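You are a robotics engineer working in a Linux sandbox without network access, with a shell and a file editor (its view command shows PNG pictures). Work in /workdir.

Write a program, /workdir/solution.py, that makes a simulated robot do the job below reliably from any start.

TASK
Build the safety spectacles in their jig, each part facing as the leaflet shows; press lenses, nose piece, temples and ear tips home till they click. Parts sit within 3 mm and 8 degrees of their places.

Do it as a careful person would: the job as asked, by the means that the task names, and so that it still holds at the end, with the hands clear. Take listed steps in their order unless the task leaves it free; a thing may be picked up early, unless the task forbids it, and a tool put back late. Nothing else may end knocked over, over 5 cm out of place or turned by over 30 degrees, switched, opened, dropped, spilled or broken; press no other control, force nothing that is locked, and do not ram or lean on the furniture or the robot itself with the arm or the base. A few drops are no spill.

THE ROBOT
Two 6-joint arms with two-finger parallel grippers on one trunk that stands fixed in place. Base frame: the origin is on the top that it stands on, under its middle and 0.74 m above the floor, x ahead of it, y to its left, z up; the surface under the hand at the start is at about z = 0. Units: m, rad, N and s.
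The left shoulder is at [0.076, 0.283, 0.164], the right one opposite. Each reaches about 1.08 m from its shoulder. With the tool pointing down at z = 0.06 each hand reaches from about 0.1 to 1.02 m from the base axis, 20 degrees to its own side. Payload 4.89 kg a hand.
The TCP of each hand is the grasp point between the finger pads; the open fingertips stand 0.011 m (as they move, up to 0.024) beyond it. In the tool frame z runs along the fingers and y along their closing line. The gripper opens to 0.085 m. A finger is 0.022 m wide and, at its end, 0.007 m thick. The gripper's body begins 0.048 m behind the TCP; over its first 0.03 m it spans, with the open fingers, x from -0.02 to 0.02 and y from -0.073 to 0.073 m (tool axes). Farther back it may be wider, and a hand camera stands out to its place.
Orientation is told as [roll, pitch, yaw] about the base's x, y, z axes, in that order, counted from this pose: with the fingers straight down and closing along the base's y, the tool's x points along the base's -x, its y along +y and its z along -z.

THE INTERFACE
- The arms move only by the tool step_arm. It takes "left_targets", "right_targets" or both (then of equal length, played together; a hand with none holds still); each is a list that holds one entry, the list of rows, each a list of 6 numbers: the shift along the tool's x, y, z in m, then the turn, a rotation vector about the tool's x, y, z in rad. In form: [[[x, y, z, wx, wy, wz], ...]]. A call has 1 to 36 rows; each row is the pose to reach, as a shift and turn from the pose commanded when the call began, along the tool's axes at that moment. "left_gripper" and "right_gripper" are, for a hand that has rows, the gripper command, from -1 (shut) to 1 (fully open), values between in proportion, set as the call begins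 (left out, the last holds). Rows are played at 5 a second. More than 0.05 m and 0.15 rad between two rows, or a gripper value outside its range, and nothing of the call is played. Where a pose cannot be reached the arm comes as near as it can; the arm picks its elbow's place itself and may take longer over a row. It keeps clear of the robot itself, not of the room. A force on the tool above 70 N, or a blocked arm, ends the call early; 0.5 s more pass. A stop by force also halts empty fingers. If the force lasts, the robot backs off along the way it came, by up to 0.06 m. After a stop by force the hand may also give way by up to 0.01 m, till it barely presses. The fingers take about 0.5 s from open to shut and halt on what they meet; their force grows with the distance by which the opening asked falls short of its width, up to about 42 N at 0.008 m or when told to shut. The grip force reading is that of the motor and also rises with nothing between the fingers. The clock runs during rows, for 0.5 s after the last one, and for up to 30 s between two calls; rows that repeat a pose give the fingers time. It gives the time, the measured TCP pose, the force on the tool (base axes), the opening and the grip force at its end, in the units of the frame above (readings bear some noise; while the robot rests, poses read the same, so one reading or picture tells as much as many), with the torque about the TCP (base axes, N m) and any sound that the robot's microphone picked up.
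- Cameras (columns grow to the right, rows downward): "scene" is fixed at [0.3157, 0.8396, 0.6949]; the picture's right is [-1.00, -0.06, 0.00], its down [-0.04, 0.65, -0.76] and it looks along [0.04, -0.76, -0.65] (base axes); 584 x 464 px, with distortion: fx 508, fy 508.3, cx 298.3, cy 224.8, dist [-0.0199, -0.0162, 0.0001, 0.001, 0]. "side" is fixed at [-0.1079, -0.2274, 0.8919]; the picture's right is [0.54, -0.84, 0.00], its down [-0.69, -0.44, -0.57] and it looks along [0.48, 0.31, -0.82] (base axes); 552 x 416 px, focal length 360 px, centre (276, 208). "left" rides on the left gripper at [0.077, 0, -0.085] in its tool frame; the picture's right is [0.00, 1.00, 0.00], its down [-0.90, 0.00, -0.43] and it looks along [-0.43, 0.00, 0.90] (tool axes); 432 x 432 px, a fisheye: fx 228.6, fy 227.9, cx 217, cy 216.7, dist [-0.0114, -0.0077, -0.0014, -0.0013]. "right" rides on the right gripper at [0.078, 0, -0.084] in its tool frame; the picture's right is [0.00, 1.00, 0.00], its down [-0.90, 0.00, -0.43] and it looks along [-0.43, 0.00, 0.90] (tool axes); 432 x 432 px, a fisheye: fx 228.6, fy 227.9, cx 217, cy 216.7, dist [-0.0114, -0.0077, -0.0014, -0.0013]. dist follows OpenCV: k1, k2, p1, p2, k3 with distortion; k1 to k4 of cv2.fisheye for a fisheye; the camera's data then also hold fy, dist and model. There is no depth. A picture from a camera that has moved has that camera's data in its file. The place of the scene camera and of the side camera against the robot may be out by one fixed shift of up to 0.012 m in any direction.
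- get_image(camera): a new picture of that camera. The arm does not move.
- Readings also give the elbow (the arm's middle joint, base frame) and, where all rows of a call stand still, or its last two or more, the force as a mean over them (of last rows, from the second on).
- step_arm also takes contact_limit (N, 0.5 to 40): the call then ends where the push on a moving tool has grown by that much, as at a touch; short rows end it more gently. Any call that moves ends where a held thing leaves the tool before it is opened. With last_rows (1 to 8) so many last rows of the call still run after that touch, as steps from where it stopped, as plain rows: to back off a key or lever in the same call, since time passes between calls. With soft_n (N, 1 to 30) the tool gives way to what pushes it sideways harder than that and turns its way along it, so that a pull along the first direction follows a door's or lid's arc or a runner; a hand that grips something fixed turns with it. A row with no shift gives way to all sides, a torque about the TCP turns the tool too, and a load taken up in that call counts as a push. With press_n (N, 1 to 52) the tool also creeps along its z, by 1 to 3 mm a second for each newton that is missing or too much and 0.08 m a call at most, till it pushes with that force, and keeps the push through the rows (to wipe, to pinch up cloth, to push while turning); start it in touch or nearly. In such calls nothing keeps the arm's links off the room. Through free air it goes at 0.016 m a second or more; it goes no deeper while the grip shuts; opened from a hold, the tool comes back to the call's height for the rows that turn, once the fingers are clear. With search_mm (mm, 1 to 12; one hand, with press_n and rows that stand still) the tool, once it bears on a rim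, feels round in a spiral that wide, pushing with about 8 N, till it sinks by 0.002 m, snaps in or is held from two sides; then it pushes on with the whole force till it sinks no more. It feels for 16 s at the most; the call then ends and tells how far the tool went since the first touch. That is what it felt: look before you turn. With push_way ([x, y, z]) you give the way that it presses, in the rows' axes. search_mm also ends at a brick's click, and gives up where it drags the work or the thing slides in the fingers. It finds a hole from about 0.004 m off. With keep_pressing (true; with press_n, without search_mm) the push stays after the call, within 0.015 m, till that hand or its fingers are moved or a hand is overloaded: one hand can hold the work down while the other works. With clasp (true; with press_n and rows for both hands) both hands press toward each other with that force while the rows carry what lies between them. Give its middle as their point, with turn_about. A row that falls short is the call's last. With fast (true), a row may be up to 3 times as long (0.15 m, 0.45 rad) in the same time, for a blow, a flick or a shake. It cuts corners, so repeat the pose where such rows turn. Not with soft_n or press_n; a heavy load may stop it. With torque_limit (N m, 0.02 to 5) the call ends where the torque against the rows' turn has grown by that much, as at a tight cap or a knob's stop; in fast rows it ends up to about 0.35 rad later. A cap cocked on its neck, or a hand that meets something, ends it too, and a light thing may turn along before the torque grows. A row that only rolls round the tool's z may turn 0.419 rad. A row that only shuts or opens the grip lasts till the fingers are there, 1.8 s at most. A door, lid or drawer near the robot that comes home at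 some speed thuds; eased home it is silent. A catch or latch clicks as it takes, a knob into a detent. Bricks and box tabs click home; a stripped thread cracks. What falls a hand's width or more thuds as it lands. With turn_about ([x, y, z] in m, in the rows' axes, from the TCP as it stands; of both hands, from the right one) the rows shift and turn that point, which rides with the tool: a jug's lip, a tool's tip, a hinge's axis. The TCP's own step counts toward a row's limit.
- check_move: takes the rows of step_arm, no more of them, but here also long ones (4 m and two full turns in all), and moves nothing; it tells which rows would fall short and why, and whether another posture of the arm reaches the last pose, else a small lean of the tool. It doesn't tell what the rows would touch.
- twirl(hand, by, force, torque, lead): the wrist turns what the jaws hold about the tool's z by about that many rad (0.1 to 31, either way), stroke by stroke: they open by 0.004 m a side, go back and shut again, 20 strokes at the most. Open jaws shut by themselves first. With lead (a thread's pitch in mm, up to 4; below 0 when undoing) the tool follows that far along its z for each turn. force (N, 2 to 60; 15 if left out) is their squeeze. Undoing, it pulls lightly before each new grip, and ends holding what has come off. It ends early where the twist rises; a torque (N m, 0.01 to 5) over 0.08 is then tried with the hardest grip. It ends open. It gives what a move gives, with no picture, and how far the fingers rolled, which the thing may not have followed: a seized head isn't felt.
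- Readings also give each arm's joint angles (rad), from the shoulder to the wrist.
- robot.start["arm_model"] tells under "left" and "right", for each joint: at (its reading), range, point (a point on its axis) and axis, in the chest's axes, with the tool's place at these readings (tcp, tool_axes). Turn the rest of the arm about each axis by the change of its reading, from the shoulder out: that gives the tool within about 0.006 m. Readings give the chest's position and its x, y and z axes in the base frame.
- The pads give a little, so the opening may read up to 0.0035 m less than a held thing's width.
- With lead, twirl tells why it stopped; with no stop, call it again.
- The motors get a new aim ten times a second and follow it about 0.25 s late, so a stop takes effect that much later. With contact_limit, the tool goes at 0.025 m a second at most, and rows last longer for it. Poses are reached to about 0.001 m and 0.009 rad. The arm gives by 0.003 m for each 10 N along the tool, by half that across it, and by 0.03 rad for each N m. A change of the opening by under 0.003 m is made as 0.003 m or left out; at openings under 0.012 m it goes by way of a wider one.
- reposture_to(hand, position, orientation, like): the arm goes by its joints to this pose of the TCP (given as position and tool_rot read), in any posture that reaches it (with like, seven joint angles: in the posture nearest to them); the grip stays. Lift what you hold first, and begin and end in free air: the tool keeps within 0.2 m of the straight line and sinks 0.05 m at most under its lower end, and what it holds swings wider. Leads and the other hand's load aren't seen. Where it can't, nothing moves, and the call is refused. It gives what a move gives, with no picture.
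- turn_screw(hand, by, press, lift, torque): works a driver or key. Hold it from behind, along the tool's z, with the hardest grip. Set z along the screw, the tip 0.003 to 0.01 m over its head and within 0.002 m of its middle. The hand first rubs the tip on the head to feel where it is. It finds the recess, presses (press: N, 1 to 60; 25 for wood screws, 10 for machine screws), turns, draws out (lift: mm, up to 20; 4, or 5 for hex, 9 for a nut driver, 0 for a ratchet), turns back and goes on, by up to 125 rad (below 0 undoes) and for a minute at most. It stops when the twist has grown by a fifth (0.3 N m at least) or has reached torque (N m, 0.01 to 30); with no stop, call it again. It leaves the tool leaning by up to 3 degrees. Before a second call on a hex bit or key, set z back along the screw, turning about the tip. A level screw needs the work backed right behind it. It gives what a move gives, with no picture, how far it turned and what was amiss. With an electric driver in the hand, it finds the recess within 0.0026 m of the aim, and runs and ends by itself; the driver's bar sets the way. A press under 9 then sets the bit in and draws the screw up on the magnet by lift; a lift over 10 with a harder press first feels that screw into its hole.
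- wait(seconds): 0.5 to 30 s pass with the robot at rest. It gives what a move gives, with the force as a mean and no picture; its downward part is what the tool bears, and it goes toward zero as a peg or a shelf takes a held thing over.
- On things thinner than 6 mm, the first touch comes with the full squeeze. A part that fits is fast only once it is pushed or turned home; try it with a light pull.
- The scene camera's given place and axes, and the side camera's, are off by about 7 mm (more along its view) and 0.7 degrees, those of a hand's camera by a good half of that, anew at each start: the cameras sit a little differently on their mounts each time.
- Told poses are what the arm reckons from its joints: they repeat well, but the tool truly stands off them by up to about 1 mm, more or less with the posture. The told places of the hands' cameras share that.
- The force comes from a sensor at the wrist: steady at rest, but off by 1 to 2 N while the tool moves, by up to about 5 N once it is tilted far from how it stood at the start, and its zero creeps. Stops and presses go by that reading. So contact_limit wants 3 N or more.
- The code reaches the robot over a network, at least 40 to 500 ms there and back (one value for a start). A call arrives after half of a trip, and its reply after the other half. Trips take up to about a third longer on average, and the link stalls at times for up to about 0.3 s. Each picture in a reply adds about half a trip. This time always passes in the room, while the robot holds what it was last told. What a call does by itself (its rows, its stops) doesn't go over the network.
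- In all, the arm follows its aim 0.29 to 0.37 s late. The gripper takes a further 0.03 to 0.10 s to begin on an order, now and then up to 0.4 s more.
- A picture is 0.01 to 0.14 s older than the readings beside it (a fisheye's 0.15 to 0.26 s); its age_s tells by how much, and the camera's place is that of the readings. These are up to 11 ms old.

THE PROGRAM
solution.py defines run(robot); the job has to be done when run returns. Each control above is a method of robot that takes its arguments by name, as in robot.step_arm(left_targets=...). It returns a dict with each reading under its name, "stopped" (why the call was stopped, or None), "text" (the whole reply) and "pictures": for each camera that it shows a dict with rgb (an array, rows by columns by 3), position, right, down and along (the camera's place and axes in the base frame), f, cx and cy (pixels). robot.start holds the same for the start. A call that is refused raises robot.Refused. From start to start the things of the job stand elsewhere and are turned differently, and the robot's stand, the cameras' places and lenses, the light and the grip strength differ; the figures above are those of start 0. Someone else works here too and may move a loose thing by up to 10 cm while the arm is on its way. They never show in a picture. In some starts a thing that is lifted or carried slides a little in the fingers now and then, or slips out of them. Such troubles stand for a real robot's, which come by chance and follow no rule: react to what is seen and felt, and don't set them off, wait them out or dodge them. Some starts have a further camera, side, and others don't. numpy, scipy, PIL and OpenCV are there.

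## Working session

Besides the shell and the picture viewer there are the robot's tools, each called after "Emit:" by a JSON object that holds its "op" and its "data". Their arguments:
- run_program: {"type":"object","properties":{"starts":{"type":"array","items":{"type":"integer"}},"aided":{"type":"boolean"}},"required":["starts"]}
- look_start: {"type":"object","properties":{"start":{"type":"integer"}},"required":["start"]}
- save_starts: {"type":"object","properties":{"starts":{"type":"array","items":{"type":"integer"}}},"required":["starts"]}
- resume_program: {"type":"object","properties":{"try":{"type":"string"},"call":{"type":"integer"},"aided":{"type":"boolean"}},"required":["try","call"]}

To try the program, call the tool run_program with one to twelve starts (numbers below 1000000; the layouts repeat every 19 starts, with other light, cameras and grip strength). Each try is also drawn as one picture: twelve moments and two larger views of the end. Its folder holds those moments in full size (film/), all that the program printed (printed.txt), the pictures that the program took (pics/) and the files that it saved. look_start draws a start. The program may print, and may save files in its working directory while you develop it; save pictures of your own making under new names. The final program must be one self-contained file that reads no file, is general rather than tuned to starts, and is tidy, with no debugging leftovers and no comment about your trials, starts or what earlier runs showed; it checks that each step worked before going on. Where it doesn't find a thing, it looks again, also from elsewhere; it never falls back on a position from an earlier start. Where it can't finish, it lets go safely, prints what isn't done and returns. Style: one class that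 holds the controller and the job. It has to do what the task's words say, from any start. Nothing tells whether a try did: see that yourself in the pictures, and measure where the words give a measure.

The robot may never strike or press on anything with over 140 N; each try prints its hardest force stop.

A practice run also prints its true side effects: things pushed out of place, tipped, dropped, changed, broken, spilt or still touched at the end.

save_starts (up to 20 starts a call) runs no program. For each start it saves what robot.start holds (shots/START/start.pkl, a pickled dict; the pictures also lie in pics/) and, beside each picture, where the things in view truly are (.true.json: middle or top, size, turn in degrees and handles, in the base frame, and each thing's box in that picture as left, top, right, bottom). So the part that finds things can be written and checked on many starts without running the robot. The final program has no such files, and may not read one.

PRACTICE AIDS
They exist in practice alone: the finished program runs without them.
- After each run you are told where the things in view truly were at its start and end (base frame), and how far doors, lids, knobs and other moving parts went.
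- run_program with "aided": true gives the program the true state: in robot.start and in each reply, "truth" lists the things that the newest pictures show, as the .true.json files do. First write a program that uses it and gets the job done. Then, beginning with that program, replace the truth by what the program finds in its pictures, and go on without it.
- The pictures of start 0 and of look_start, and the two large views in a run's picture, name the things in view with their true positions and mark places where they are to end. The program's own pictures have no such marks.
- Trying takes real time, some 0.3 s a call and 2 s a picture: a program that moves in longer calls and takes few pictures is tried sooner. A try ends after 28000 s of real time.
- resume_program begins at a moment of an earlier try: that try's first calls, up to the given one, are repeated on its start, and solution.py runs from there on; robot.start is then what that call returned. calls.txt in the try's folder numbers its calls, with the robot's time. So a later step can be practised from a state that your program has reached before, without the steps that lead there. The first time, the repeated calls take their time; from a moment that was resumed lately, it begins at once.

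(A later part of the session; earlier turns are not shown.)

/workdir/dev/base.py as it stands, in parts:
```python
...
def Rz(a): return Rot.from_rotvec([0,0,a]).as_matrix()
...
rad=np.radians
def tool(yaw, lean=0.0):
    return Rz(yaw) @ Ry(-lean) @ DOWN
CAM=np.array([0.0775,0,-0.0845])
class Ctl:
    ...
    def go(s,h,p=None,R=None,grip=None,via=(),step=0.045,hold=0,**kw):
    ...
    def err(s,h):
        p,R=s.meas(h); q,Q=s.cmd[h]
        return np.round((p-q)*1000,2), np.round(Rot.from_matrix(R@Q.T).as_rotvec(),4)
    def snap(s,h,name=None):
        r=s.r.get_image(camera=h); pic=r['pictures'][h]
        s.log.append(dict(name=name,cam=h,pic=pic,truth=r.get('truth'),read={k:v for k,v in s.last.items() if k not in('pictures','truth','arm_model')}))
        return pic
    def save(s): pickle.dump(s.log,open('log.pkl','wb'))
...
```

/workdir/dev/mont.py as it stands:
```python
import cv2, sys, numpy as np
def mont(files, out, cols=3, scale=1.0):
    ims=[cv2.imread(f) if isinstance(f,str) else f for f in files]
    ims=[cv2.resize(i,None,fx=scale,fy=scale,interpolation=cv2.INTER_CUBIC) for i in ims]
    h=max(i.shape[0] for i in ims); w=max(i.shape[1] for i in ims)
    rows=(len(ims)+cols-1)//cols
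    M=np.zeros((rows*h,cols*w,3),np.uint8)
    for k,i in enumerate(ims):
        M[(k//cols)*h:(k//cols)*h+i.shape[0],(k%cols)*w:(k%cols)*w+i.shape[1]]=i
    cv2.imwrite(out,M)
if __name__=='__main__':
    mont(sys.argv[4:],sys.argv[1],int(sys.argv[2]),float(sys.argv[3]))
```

Emit:
{"op": "run_program", "data": {"starts": [0], "aided": true}}

```text
start 0: the program ran to its end; ended at 30 s after 24 calls; force stops 0; side effects: none; picture: runs/002_start0/film.png
truly, at the start (base frame, m): side shield middle [0.184, -0.105, 0.017], turned 89.0 degrees; side shield middle [0.18, 0.041, 0.017], turned -112.0 degrees; nose piece middle [0.222, 0.096, 0.006], turned 90.0 degrees; safety lens middle [0.348, 0.402, 0.025], turned -109.0 degrees; safety frame temple middle [0.315, -0.035, 0.066], turned -111.0 degrees; ear tip middle [0.267, -0.145, 0.034], turned -111.0 degrees; safety lens middle [0.319, 0.317, 0.025], turned -109.0 degrees; safety frame temple middle [0.383, -0.061, 0.066], turned -111.0 degrees; ear tip middle [0.335, -0.171, 0.034], turned -111.0 degrees; leaflet middle [0.555, 0.065, 0.133], turned -92.0 degrees; sealed screw box middle [0.67, 0.674, 0.105], turned -86.0 degrees; temple holder middle [0.325, -0.103, 0.015], turned -111.0 degrees; sealed poly bag box middle [0.68, -0.37, 0.035], turned -93.0 degrees
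truly, at the end (base frame, m): side shield middle [0.184, -0.105, 0.017], turned 89.0 degrees; side shield middle [0.18, 0.041, 0.017], turned -112.0 degrees; nose piece middle [0.222, 0.096, 0.006], turned 90.0 degrees; safety lens middle [0.348, 0.402, 0.025], turned -109.0 degrees; safety frame temple middle [0.315, -0.035, 0.066], turned -111.0 degrees; ear tip middle [0.267, -0.145, 0.034], turned -111.0 degrees; safety lens middle [0.319, 0.317, 0.025], turned -109.0 degrees; safety frame temple middle [0.383, -0.061, 0.066], turned -111.0 degrees; ear tip middle [0.335, -0.171, 0.034], turned -111.0 degrees; lens rest middle [0.305, 0.369, 0.011], turned -109.0 degrees; safety frame front middle [0.3, 0.15, 0.03], turned -90.0 degrees; steel test ball middle [0.218, 0.532, 0.012], turned -108.0 degrees; odds tin middle [0.218, 0.532, 0.009], turned -108.0 degrees; leaflet middle [0.555, 0.065, 0.133], turned -92.0 degrees; sealed screw box middle [0.67, 0.674, 0.105], turned -86.0 degrees
   , 0.0013, 0.    ]))
0.889441967010498
(array([-0.07,  0.2 , -0.08]), array([0.    , 0.0013, 0.    ]))
0.6667618751525879
(array([0.23, 0.  , 0.02]), array([0.    , 0.0013, 0.    ]))
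0.5916173458099365
(array([0.53, 0.2 , 0.02]), array([0.    , 0.0013, 0.    ]))
0.7887496948242188
(array([0.27, 0.3 , 0.24]), array([-0.0018, -0.0003, -0.0012]))
(array([ 0.17,  0.  , -0.16]), array([-0.0018, -0.0003, -0.0012]))
(array([-0.33,  0.7 , -0.26]), array([-0.0018, -0.0003, -0.0012]))
[{'name': 'side shield', 'centre': [0.184, -0.105, 0.017], 'size': [0.009, 0.038, 0.035], 'yaw': 89.0, 'tilt': 0, 'foot_top_z': [0.0, 0.035]}, {'name': 'side shield', 'centre': [0.18, 0.041, 0.017], 'size': [0.009, 0.038, 0.035], 'yaw': -112.0, 'tilt': 0, 'foot_top_z': [0.0, 0.035]}, {'name': 'nose piece', 'centre': [0.222, 0.096, 0.006], 'size': [0.02, 0.028, 0.016], 'yaw': 90.0, 'tilt': 15, 'foot_top_z': [-0.005, 0.018]}, {'name': 'safety lens', 'centre': [0.348, 0.402, 0.025], 'size': [0.049, 0.034, 0.008], 'yaw': -109.0, 'tilt': 0, 'foot_top_z': [0.021, 0.029]}, {'name': 'safety frame temple', 'centre': [0.315, -0.035, 0.066], 'size': [0.005, 0.011, 0.122], 'yaw': -111.0, 'tilt': 0, 'foot_top_z': [0.006, 0.127]}, {'name': 'ear tip', 'centre': [0.267, -0.145, 0.034], 'size': [0.009, 0.025, 0.043], 'yaw': -111.0, 'tilt': 0, 'foot_top_z': [0.012, 0.055]}, {'name': 'safety lens', 'centre': [0.319, 0.317, 0.025], 'size': [0.049, 0.034, 0.008], 'yaw': -109.0, 'tilt': 0, 'foot_top_z': [0.021, 0.029]}, {'name': 'safety frame temple', 'centre': [0.383, -0.061, 0.066], 'size': [0.005, 0.011, 0.122], 'yaw': -111.0, 'tilt': 0, 'foot_top_z': [0.006, 0.127]}, {'name': 'ear tip', 'centre': [0.335, -0.171, 0.034], 'size': [0.009, 0.025, 0.043], 'yaw': -111.0, 'tilt': 0, 'foot_top_z': [0.012, 0.055]}, {'name': 'safety frame front', 'centre': [0.3, 0.15, 0.03], 'size': [0.143, 0.041, 0.008], 'yaw': -90.0, 'tilt': 0, 'foot_top_z': [0.026, 0.034]}, {'name': 'leaflet', 'centre': [0.555, 0.065, 0.133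], 'size': [0.42, 0.193, 0.265], 'yaw': -92.0, 'tilt': 0, 'foot_top_z': [0.0, 0.265]}, {'name': 'temple holder', 'centre': [0.325, -0.103, 0.015], 'size': [0.17, 0.14, 0.03], 'yaw': -111.0, 'tilt': 0, 'foot_top_z': [0.0, 0.03]}, {'name': 'lens rest', 'centre': [0.305, 0.369, 0.011], 'size': [0.17, 0.14, 0.021], 'yaw': -109.0, 'tilt': 0, 'foot_top_z': [0.0, 0.021]}, {'name': 'sealed screw box', 'centre': [0.67, 0.674, 0.105], 'size': [0.17, 0.12, 0.07], 'yaw': -86.0, 'tilt': 0, 'foot_top_z': [0.07, 0.14]}]
```

```bash
cd /workdir; ls runs/002_start0 runs/002_start0/pics; head -c 1800 runs/002_start0/printed.txt; head -8 runs/002_start0/calls.txt | cut -c1-200; python3 - <<'E'
import pickle,cv2,sys
sys.path.insert(0,'dev')
from mont import mont
L=pickle.load(open('runs/002_start0/log.pkl','rb'))
ims=[l['pic']['rgb'][::-1,::-1,::-1][100:].copy() for l in L]
mont([ims[i] for i in (3,2,1,0)],'v/a.png',2,2)
mont([ims[i] for i in (4,5,6,7)],'v/b.png',2,2)
mont([l['pic']['rgb'][:,:,::-1].copy() for l in L[8:]],'v/c.png',3,1.5)
E
```

```text
runs/002_start0:
calls.txt
film
film.png
log.pkl
pics
printed.txt
solution.py

runs/002_start0/pics:
000_left.json
000_left.png
000_right.json
000_right.png
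000_scene.json
000_scene.png
000_side.json
000_side.png
003_right.json
003_right.png
006_right.json
006_right.png
008_right.json
008_right.png
010_right.json
010_right.png
013_right.json
013_right.png
015_right.json
015_right.png
017_right.json
017_right.png
020_right.json
020_right.png
023_right.json
023_right.png
026_right.json
026_right.png
028_right.json
028_right.png
['side shield', 'side shield', 'nose piece', 'safety lens', 'safety frame temple', 'ear tip', 'safety lens', 'safety frame temple', 'ear tip', 'leaflet', 'sealed screw box', 'temple holder', 'sealed poly bag box']
time: 1.8
left_position: [0.6272, 0.351, 0.3505]
left_tool_rot: [0.0, -0.002, 0.0]
left_contact_force: [-0.4, 0.0, 0.0]
left_torque: [0.0, -0.05, 0.0]
left_width: 0.0851
left_grasp_force: 0.0
left_joint angles: [-0.117, 0.15, 0.0, 1.401, 1.552, 1.571, -0.115]
left_elbow: [0.124, 0.4199, 0.5838]
right_position: [0.3497, -0.1402, 0.3501]
right_tool_rot: [0.0, -0.004, 0.0]
right_contact_force: [0.2, 0.1, -0.4]
right_torque: [-0.03, 0.04, -0.01]
right_width: 0.0851
right_grasp_force: 0.1
right_joint angles: [0.429, -0.267, 0.0, 1.792, 1.527, 1.573, 0.429]
right_elbow: [-0.0449, -0.4599, 0.574]
right joints allow a turn about the tool's z of: [2.618, -3.491]
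chest position: [0.0001, 0.0, 0.164]
chest axes: [[1.0, -0.0001, 0.0], [0.0001, 1.0, 0.0], [0.0, 0.0, 1.0]] dict_keys(['stopped', 'text', 'time', 'left_position', 'left_tool_rot', 'left_contact_force', 'left_torque', 'left_width', 'left_grasp_force', 'left_joint angles', 'left_elbow', 'right_position', 'right_tool_rot', 'right_contact_force', 'right_torque', 'right_width', 'right_grasp_force', 'right_joint angles', 'right_elbow', "right joints allow a turn about the tool's z of", 'chest position', 'chest axes', 'truth', 'pictures']) [] 1.2352211475372314
(array([-0.37, -0.4 , -0.07]), array([-0.0026,  0.0046, -0.0035]))
0.7169167995452881
(array([-0.37,  0.3 ,  0.03]), array([-0.0017,  0.0006, -0.001 ]))
0.7892520427703857
(array([-0.17, -0.2 ,  0.13]), array([-0.0017,  0.0006,  0.001 ]))
0.6294083595275879
(array([-0.17, -0.1 , -0.37]), array([-0.0017,  0.0006,  0.001 ]))
0.8141417503356934
(array([ 0.03, -0.31 1.8 s step_arm
2 4.3 s step_arm
3 4.5 s get_image
4 6.5 s step_arm
5 6.7 s get_image
6 8.7 s step_arm
7 8.9 s get_image
8 10.9 s step_arm
```

View /workdir/v/a.png

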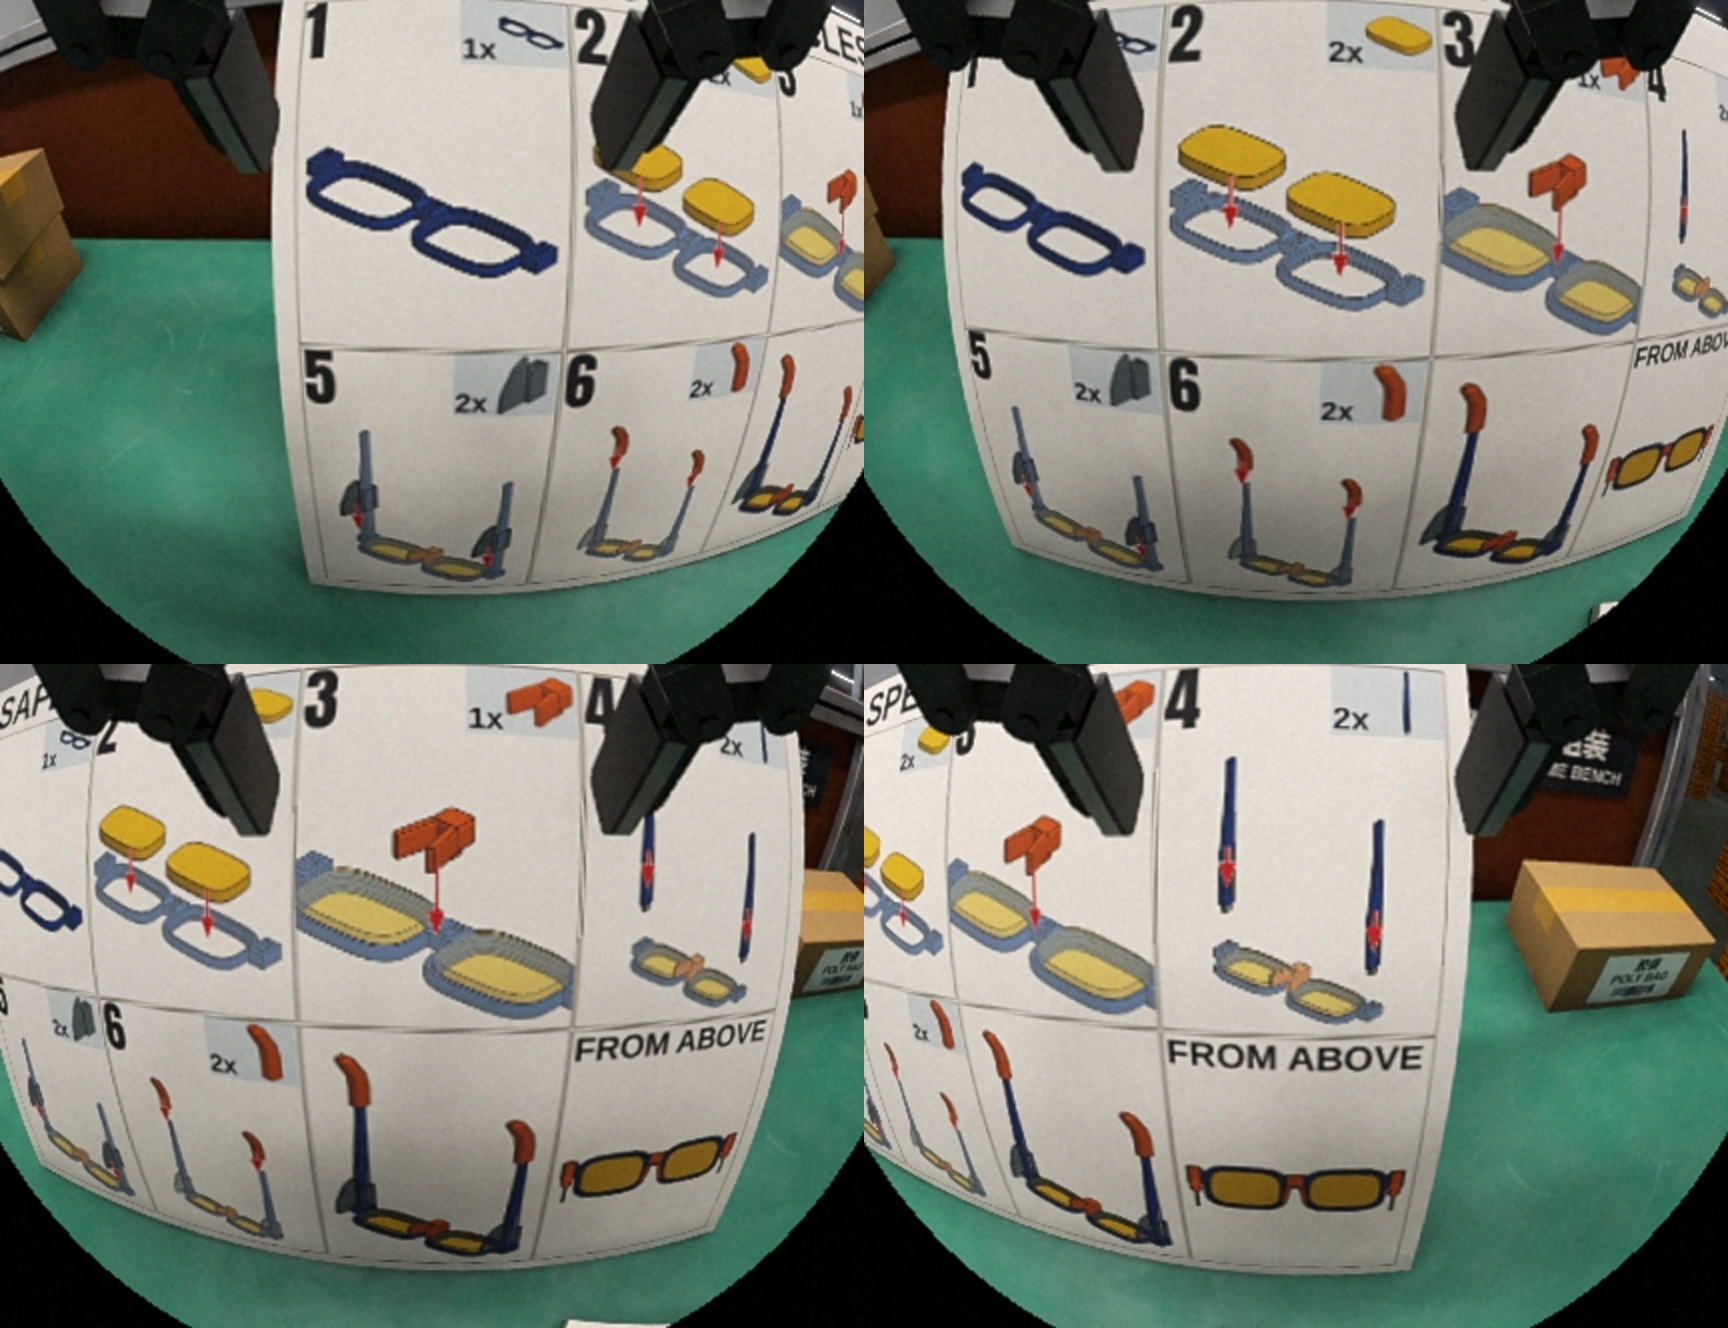

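View /workdir/v/b.png

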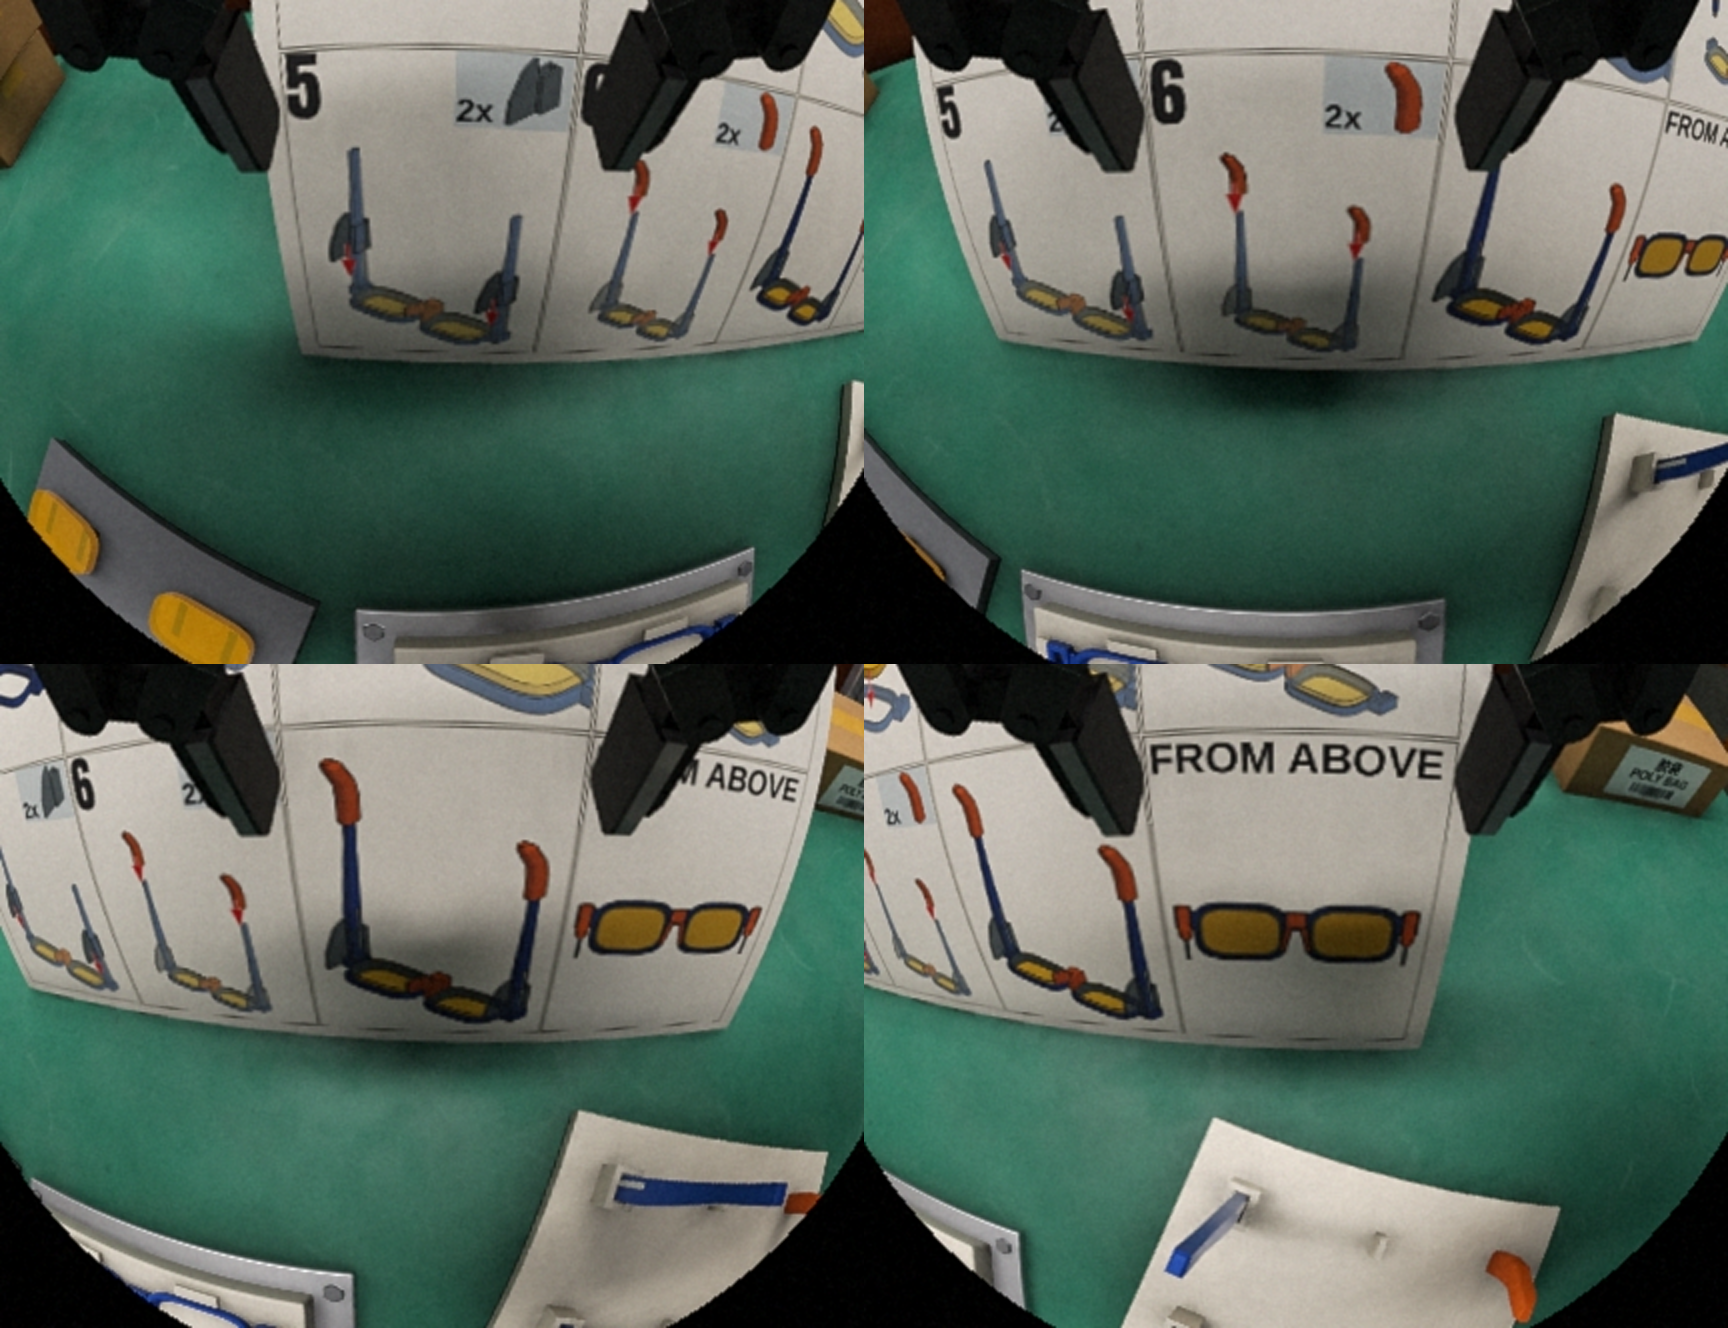

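View /workdir/v/c.png

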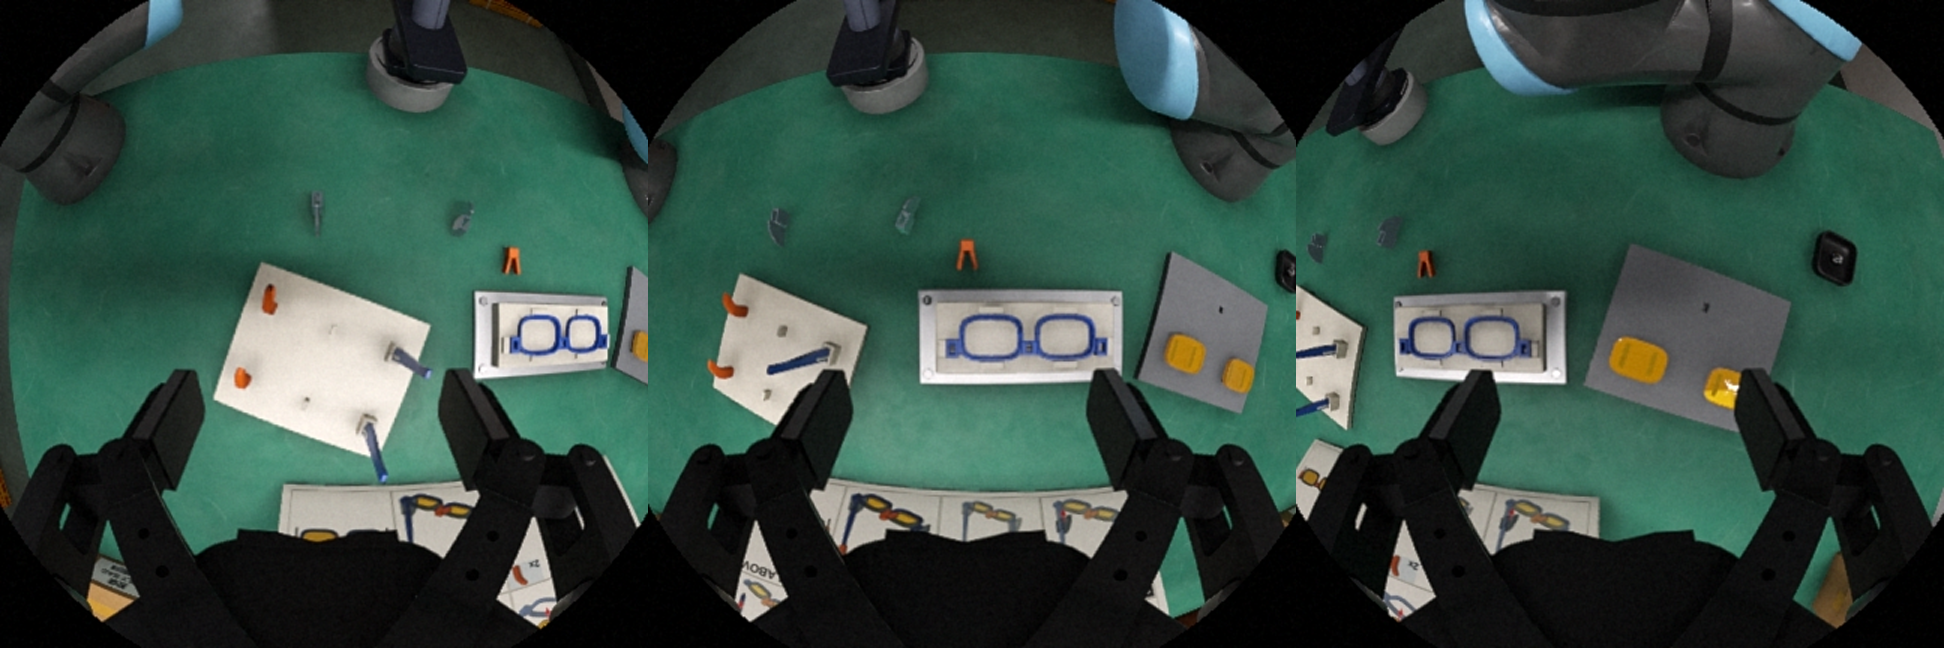

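```bash
cd /workdir; cat >> dev/base.py <<'E'
    def view(s,h,name,target,yaw,lean,dist,elev,safe=0.16,direct=False,grip=None):
        """camera at dist from the target, elev = angle of the sight line from the vertical"""
        R=tool(rad(yaw),rad(lean)); d=Rz(rad(yaw))@np.array([np.sin(rad(elev)),0,-np.cos(rad(elev))])
        p=np.array(target)-d*dist-R@CAM
        tipz=(p+R@[0.011*np.sign(lean),0,0.011])[2]
        if tipz<0.004: print('skip',name,yaw,lean,tipz); return
        p0,R0=s.cmd[h]
        via=[] if direct else [([p0[0],p0[1],max(p0[2],safe)],R0),([p[0],p[1],max(p[2],safe)],R)]
        s.go(h,p,R,via=via,hold=3,grip=grip); print(name,yaw,lean,'tipz %.3f'%tipz,s.err(h)); s.snap(h,name)
E
cat > dev/e2.py <<'E'
def run(robot):
    c=Ctl(robot); h='right'
    c.go(h,[0.35,-0.14,0.35],tool(0))
    F=[0.3,0.15,0.034]
    for yaw in (0,60,120,60,0,-60,-120):
        c.view(h,'frame',F,yaw,0 if c.n<3 or yaw<0 else -25,0.125 if c.n<3 or yaw<0 else 0.14,10 if c.n<3 or yaw<0 else 0,safe=0.2 if c.n==0 else 0.1); c.n+=1
    for y in (0.15-0.066,0.15,0.15+0.066):
        c.view(h,'sock',[0.31,y,0.034],0,25,0.055,5,safe=0.12)
        c.view(h,'sock',[0.31,y,0.034],0,35,0.06,50,safe=0.07)
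    S=[0.184,-0.105,0.018]
    c.view(h,'shield',S,-90,35,0.06,55)
    c.view(h,'shield',S,-90,25,0.07,5,safe=0.08)
    c.view(h,'shield',S,-170,35,0.06,55,safe=0.16)
    c.go(h,[0.2,-0.1,0.18]);c.go(h,[0.2,-0.1,0.18],tool(0))
    c.view(h,'shield',S,90,40,0.06,65)
    N=[0.222,0.096,0.008]
    c.view(h,'nose',N,90,25,0.075,5)
    c.go(h,[0.2,0.1,0.18],tool(0))
    c.view(h,'nose',N,-90,35,0.07,50)
    c.save()
E
cat dev/base.py dev/e2.py > solution.py
cat > dev/show.py <<'E'
import pickle,cv2,sys,glob
from mont import mont
def load(run): return pickle.load(open(glob.glob(f'/workdir/runs/{int(run):03d}_*/log.pkl')[0],'rb'))
if __name__=='__main__':
    L=load(sys.argv[1]); out=sys.argv[2]; cols=int(sys.argv[3]); sc=float(sys.argv[4]); x0,y0,x1,y1=map(int,sys.argv[5].split(','))
    ims=[]
    for i,l in enumerate(L):
        if l['name'] in sys.argv[6:] or str(i) in sys.argv[6:]:
            im=l['pic']['rgb'][y0:y1,x0:x1,::-1].copy(); cv2.putText(im,str(i),(2,10),0,0.35,(0,255,255)); ims.append(im)
    mont(ims,out,cols,sc)
E
```

```text
(no output)
```

Emit:
{"op": "run_program", "data": {"starts": [0], "aided": true}}

```text
start 0: the program ran to its end; ended at 87 s after 45 calls; force stops 0; side effects: none; picture: runs/003_start0/film.png
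truly, at the start (base frame, m): side shield middle [0.184, -0.105, 0.017], turned 89.0 degrees; side shield middle [0.18, 0.041, 0.017], turned -112.0 degrees; nose piece middle [0.222, 0.096, 0.006], turned 90.0 degrees; safety lens middle [0.348, 0.402, 0.025], turned -109.0 degrees; safety frame temple middle [0.315, -0.035, 0.066], turned -111.0 degrees; ear tip middle [0.267, -0.145, 0.034], turned -111.0 degrees; safety lens middle [0.319, 0.317, 0.025], turned -109.0 degrees; safety frame temple middle [0.383, -0.061, 0.066], turned -111.0 degrees; ear tip middle [0.335, -0.171, 0.034], turned -111.0 degrees; leaflet middle [0.555, 0.065, 0.133], turned -92.0 degrees; sealed screw box middle [0.67, 0.674, 0.105], turned -86.0 degrees; temple holder middle [0.325, -0.103, 0.015], turned -111.0 degrees; sealed poly bag box middle [0.68, -0.37, 0.035], turned -93.0 degrees
truly, at the end (base frame, m): side shield middle [0.184, -0.105, 0.017], turned 89.0 degrees; side shield middle [0.18, 0.041, 0.017], turned -112.0 degrees; nose piece middle [0.222, 0.096, 0.006], turned 90.0 degrees; safety lens middle [0.348, 0.402, 0.025], turned -109.0 degrees; safety frame temple middle [0.315, -0.035, 0.066], turned -111.0 degrees; ear tip middle [0.267, -0.145, 0.034], turned -111.0 degrees; safety lens middle [0.319, 0.317, 0.025], turned -109.0 degrees; safety frame temple middle [0.383, -0.061, 0.066], turned -111.0 degrees; ear tip middle [0.335, -0.171, 0.034], turned -111.0 degrees; safety frame front middle [0.3, 0.15, 0.03], turned -90.0 degrees; temple holder middle [0.325, -0.103, 0.015], turned -111.0 degrees; leaflet middle [0.555, 0.065, 0.133], turned -92.0 degrees; sealed screw box middle [0.67, 0.674, 0.105], turned -86.0 degrees; lens rest middle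 [0.305, 0.369, 0.011], turned -109.0 degrees
frame 0 0 tipz 0.062 (array([-0.09,  0.3 , -0.3 ]), array([0., 0., 0.]))
frame 60 0 tipz 0.062 (array([ 0.2 , -0.02, -0.3 ]), array([-0.001 , -0.0017, -0.0032]))
frame 120 0 tipz 0.062 (array([0.1 , 0.38, 0.1 ]), array([ 0.0015, -0.0026, -0.0004]))
frame 60 -25 tipz 0.050 (array([ 0.04, -0.3 , -0.16]), array([-0.0015, -0.0012,  0.0006]))
frame 0 -25 tipz 0.050 (array([0.07, 0.1 , 0.44]), array([-0.0018, -0.0003,  0.0028]))
frame -60 0 tipz 0.062 (array([0.5 , 0.72, 0.4 ]), array([-0.0017, -0.001 , -0.0038]))
frame -120 0 tipz 0.062 (array([-0.2 ,  0.62, -0.  ]), array([-0.0027, -0.0007,  0.0024]))
sock 0 25 tipz 0.030 (array([-0.26,  0.  , -0.06]), array([ 0.0018, -0.0037, -0.0012]))
sock 0 35 tipz 0.032 (array([ 0.01,  0.2 , -0.  ]), array([-0.0016, -0.0001,  0.0009]))
sock 0 25 tipz 0.030 (array([ 0.14, -0.1 ,  0.04]), array([0.0009, 0.0013, 0.0004]))
sock 0 35 tipz 0.032 (array([ 0.11, -0.2 , -0.3 ]), array([-0.0016, -0.0021,  0.0009]))
sock 0 25 tipz 0.030 (array([0.34, 0.  , 0.04]), array([0.    , 0.0023, 0.    ]))
sock 0 35 tipz 0.032 (array([ 0.11, -0.1 , -0.4 ]), array([0.0008, 0.0039, 0.0006]))
shield -90 35 tipz 0.012 (array([-0.3 ,  0.8 ,  1.15]), array([ 0.0048, -0.0123,  0.0014]))
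shield -90 25 tipz 0.029 (array([-0.1 , -0.25, -0.2 ]), array([ 0.0003, -0.0018,  0.0006]))
shield -170 35 tipz 0.012 (array([ 29.35, -40.79, 132.15]), array([ 0.0716, -0.0557,  0.632 ]))
shield 90 40 tipz 0.013 (array([-25.2 , -18.61, 140.66]), array([ 0.072 , -0.0525,  0.6356]))
nose 90 25 tipz 0.024 (array([-176.2 ,  -44.71,  155.02]), array([ 0.0723, -0.051 ,  0.6346]))
nose -90 35 tipz 0.013 (array([-82.2 , -12.67, 147.07]), array([ 0.073 , -0.0524,  0.6337]))
```

```bash
cd /workdir; python3 dev/show.py 3 v/a.png 3 1.5 0,0,432,300 0 1 4 7 9 11 8 10 12;  python3 dev/show.py 3 v/b.png 2 3 90,0,350,320 13 14
```

```text
(no output)
```

View /workdir/v/a.png

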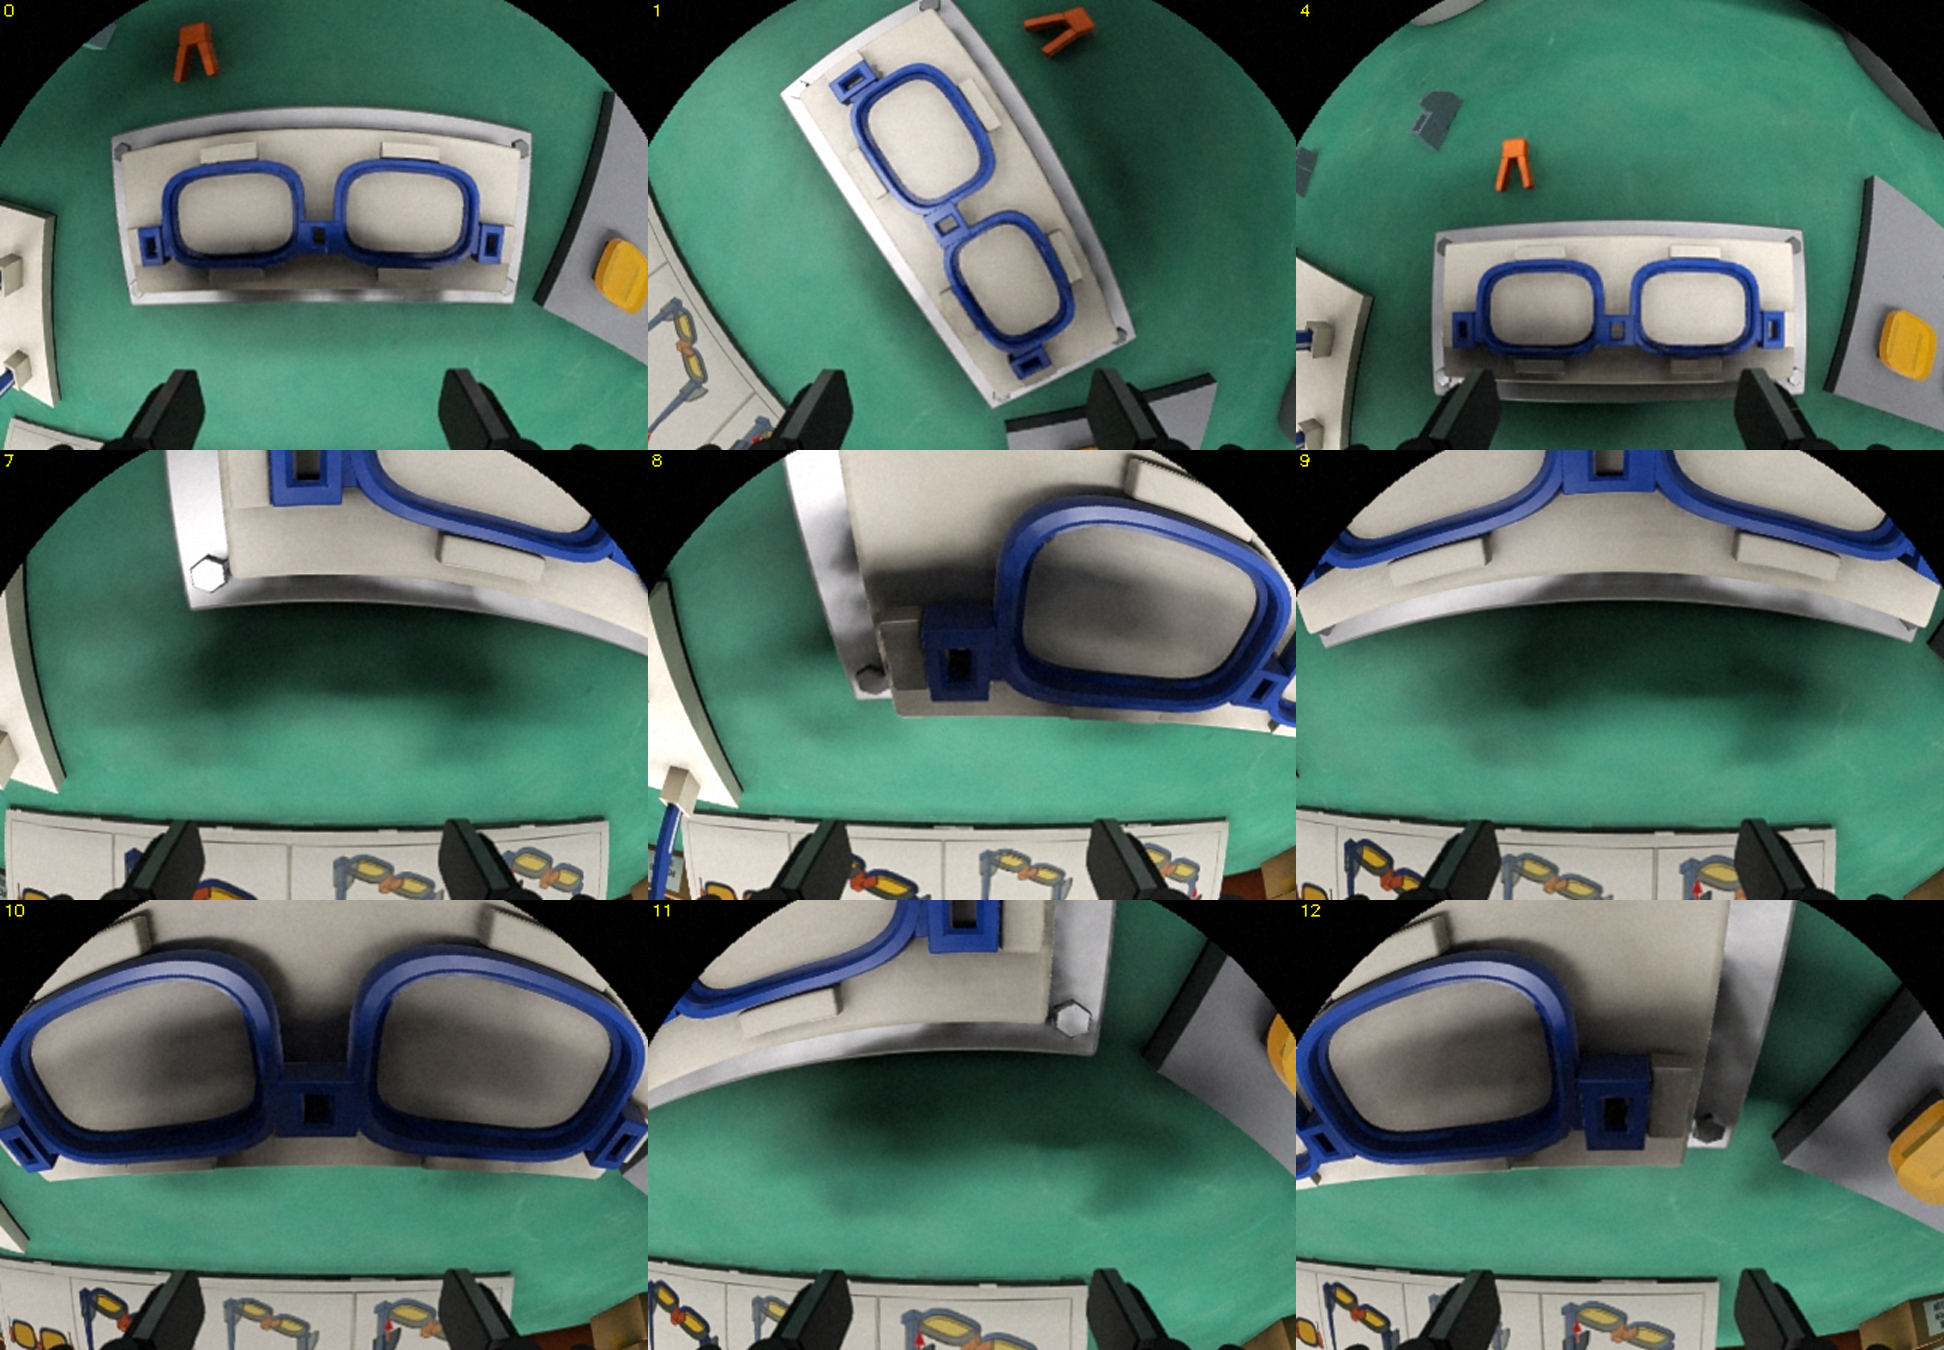

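View /workdir/v/b.png

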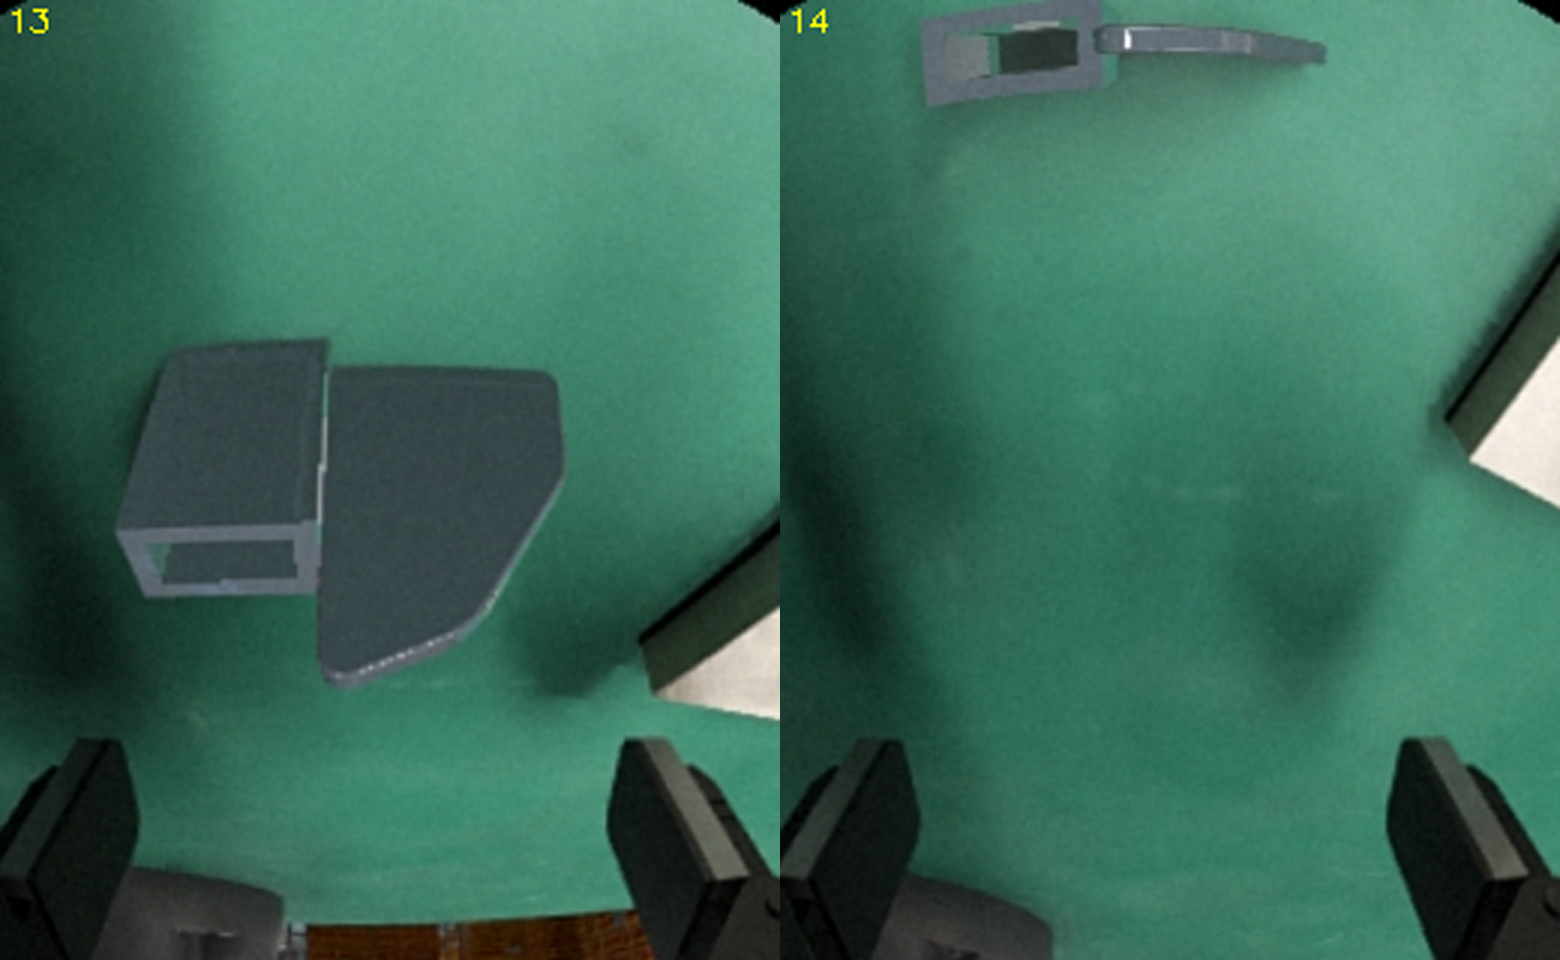

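```bash
cd /workdir; cat > dev/cam.py <<'E'
import numpy as np, cv2
from scipy.spatial.transform import Rotation as Rot
class View:
    def __init__(s,pic,d=np.zeros(6)):
        s.pic=pic; s.rgb=pic['rgb']
        R=np.array([pic['right'],pic['down'],pic['along']],float).T
        u,_,vt=np.linalg.svd(R); s.R0=u@vt; s.p0=np.array(pic['position'],float)
        s.f=np.array([pic['f'],pic.get('fy',pic['f'])]); s.c=np.array([pic['cx'],pic['cy']]); s.k=np.array(pic['dist'])
        s.set(d)
    def set(s,d):
        s.p=s.p0+s.R0@d[:3]; s.R=s.R0@Rot.from_rotvec(d[3:]).as_matrix(); return s
    def project(s,P):
        Q=(np.asarray(P)-s.p)@s.R
        r=np.hypot(Q[...,0],Q[...,1])+1e-12; t=np.arctan2(r,Q[...,2]); t2=t*t; k=s.k
        td=t*(1+t2*(k[0]+t2*(k[1]+t2*(k[2]+t2*k[3]))))
        return Q[...,:2]*(td/r)[...,None]*s.f+s.c
    def ray(s,uv):
        m=(np.asarray(uv,float)-s.c)/s.f; td=np.linalg.norm(m,axis=-1)+1e-12; t=td.copy(); k=s.k
        for _ in range(6):
            t2=t*t; t=td/(1+t2*(k[0]+t2*(k[1]+t2*(k[2]+t2*k[3]))))
        return np.concatenate([m*(np.sin(t)/td)[...,None],np.cos(t)[...,None]],-1)@s.R.T
    def ortho(s,o,ex,ey,xr,yr,res,grid=5):
        """mm ranges; picture x along ex, picture up along ey"""
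        X,Y=np.meshgrid(np.arange(xr[0],xr[1],res),np.arange(yr[1],yr[0],-res))
        P=np.array(o)+(X[...,None]*np.array(ex)+Y[...,None]*np.array(ey))/1000
        uv=s.project(P).astype(np.float32)
        im=cv2.remap(s.rgb[:,:,::-1].copy(),uv[...,0],uv[...,1],cv2.INTER_CUBIC)
        if grid:
            ov=im.copy()
            for x in range(int(np.ceil(xr[0]/grid))*grid,int(xr[1])+1,grid):
                u=int(round((x-xr[0])/res)); cv2.line(ov,(u,0),(u,9999),(255,255,255))
            for y in range(int(np.ceil(yr[0]/grid))*grid,int(yr[1])+1,grid):
                v=int(round((yr[1]-y)/res)); cv2.line(ov,(0,v),(9999,v),(255,255,255))
            im=cv2.addWeighted(im,0.75,ov,0.25,0)
            for x in range(int(np.ceil(xr[0]/grid))*grid,int(xr[1])+1,grid): cv2.putText(im,str(x),(int((x-xr[0])/res)+2,12),0,0.4,(0,255,255))
            for y in range(int(np.ceil(yr[0]/grid))*grid,int(yr[1])+1,grid): cv2.putText(im,str(y),(2,int((yr[1]-y)/res)-2),0,0.4,(0,255,255))
        return im
E
cat > dev/m1.py <<'E'
from show import *; from cam import *
from scipy.optimize import least_squares
L=load(3)
V=[View(l['pic']) for l in L[:7]]
def blue(rgb):
    a=rgb.astype(np.float32)+8; return np.clip((a[...,2]-a[...,0])/(a[...,2]+a[...,0]),0,0.35)*(a[...,2]>a[...,1])
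B=[blue(v.rgb) for v in V]
X,Y=np.meshgrid(np.arange(0.27,0.33,0.0005),np.arange(0.07,0.23,0.0005))
def res(d,sg):
    P=np.dstack([X,Y,X*0+0.03]); o=[]
    for v,b in zip(V,B):
        uv=v.set(d).project(P).astype(np.float32); o.append(cv2.GaussianBlur(cv2.remap(b,uv[...,0],uv[...,1],1),(0,0),sg))
    o=np.array(o); return (o-o.mean(0)).ravel()
d=np.zeros(6)
for sg in (8,4,2):
    for it in range(6):
        r=res(d,sg); J=np.array([(res(d+e,sg)-r)/e.sum() for e in np.diag([2e-4]*3+[2e-3]*3)]).T
        d=d-np.linalg.lstsq(J,r,rcond=None)[0]
    print(d*1000,r.std())
np.save('/workdir/dev/d_s0_right.npy',d)
ims=[View(L[i]['pic'],d).ortho([0.3,0.15,z],[0,-1,0],[1,0,0],(-12,85),(-26,26),0.1) for i,z in ((0,0.032),(4,0.032),(8,0.034),(10,0.032))]
mont(ims,'/workdir/v/a.png',2,1)
E
cd dev; python3 m1.py
```

```text
[ 1.30603517  7.79775383  5.24090125 11.60831269  5.2300102   3.43837547] 0.010316513
[1.53533733 7.41159813 4.99036369 8.26712508 3.8145807  2.55681   ] 0.01353437
[ 1.5305582   7.97375473  4.92379321 12.03665398  4.04213325  2.2424131 ] 0.017408457
```

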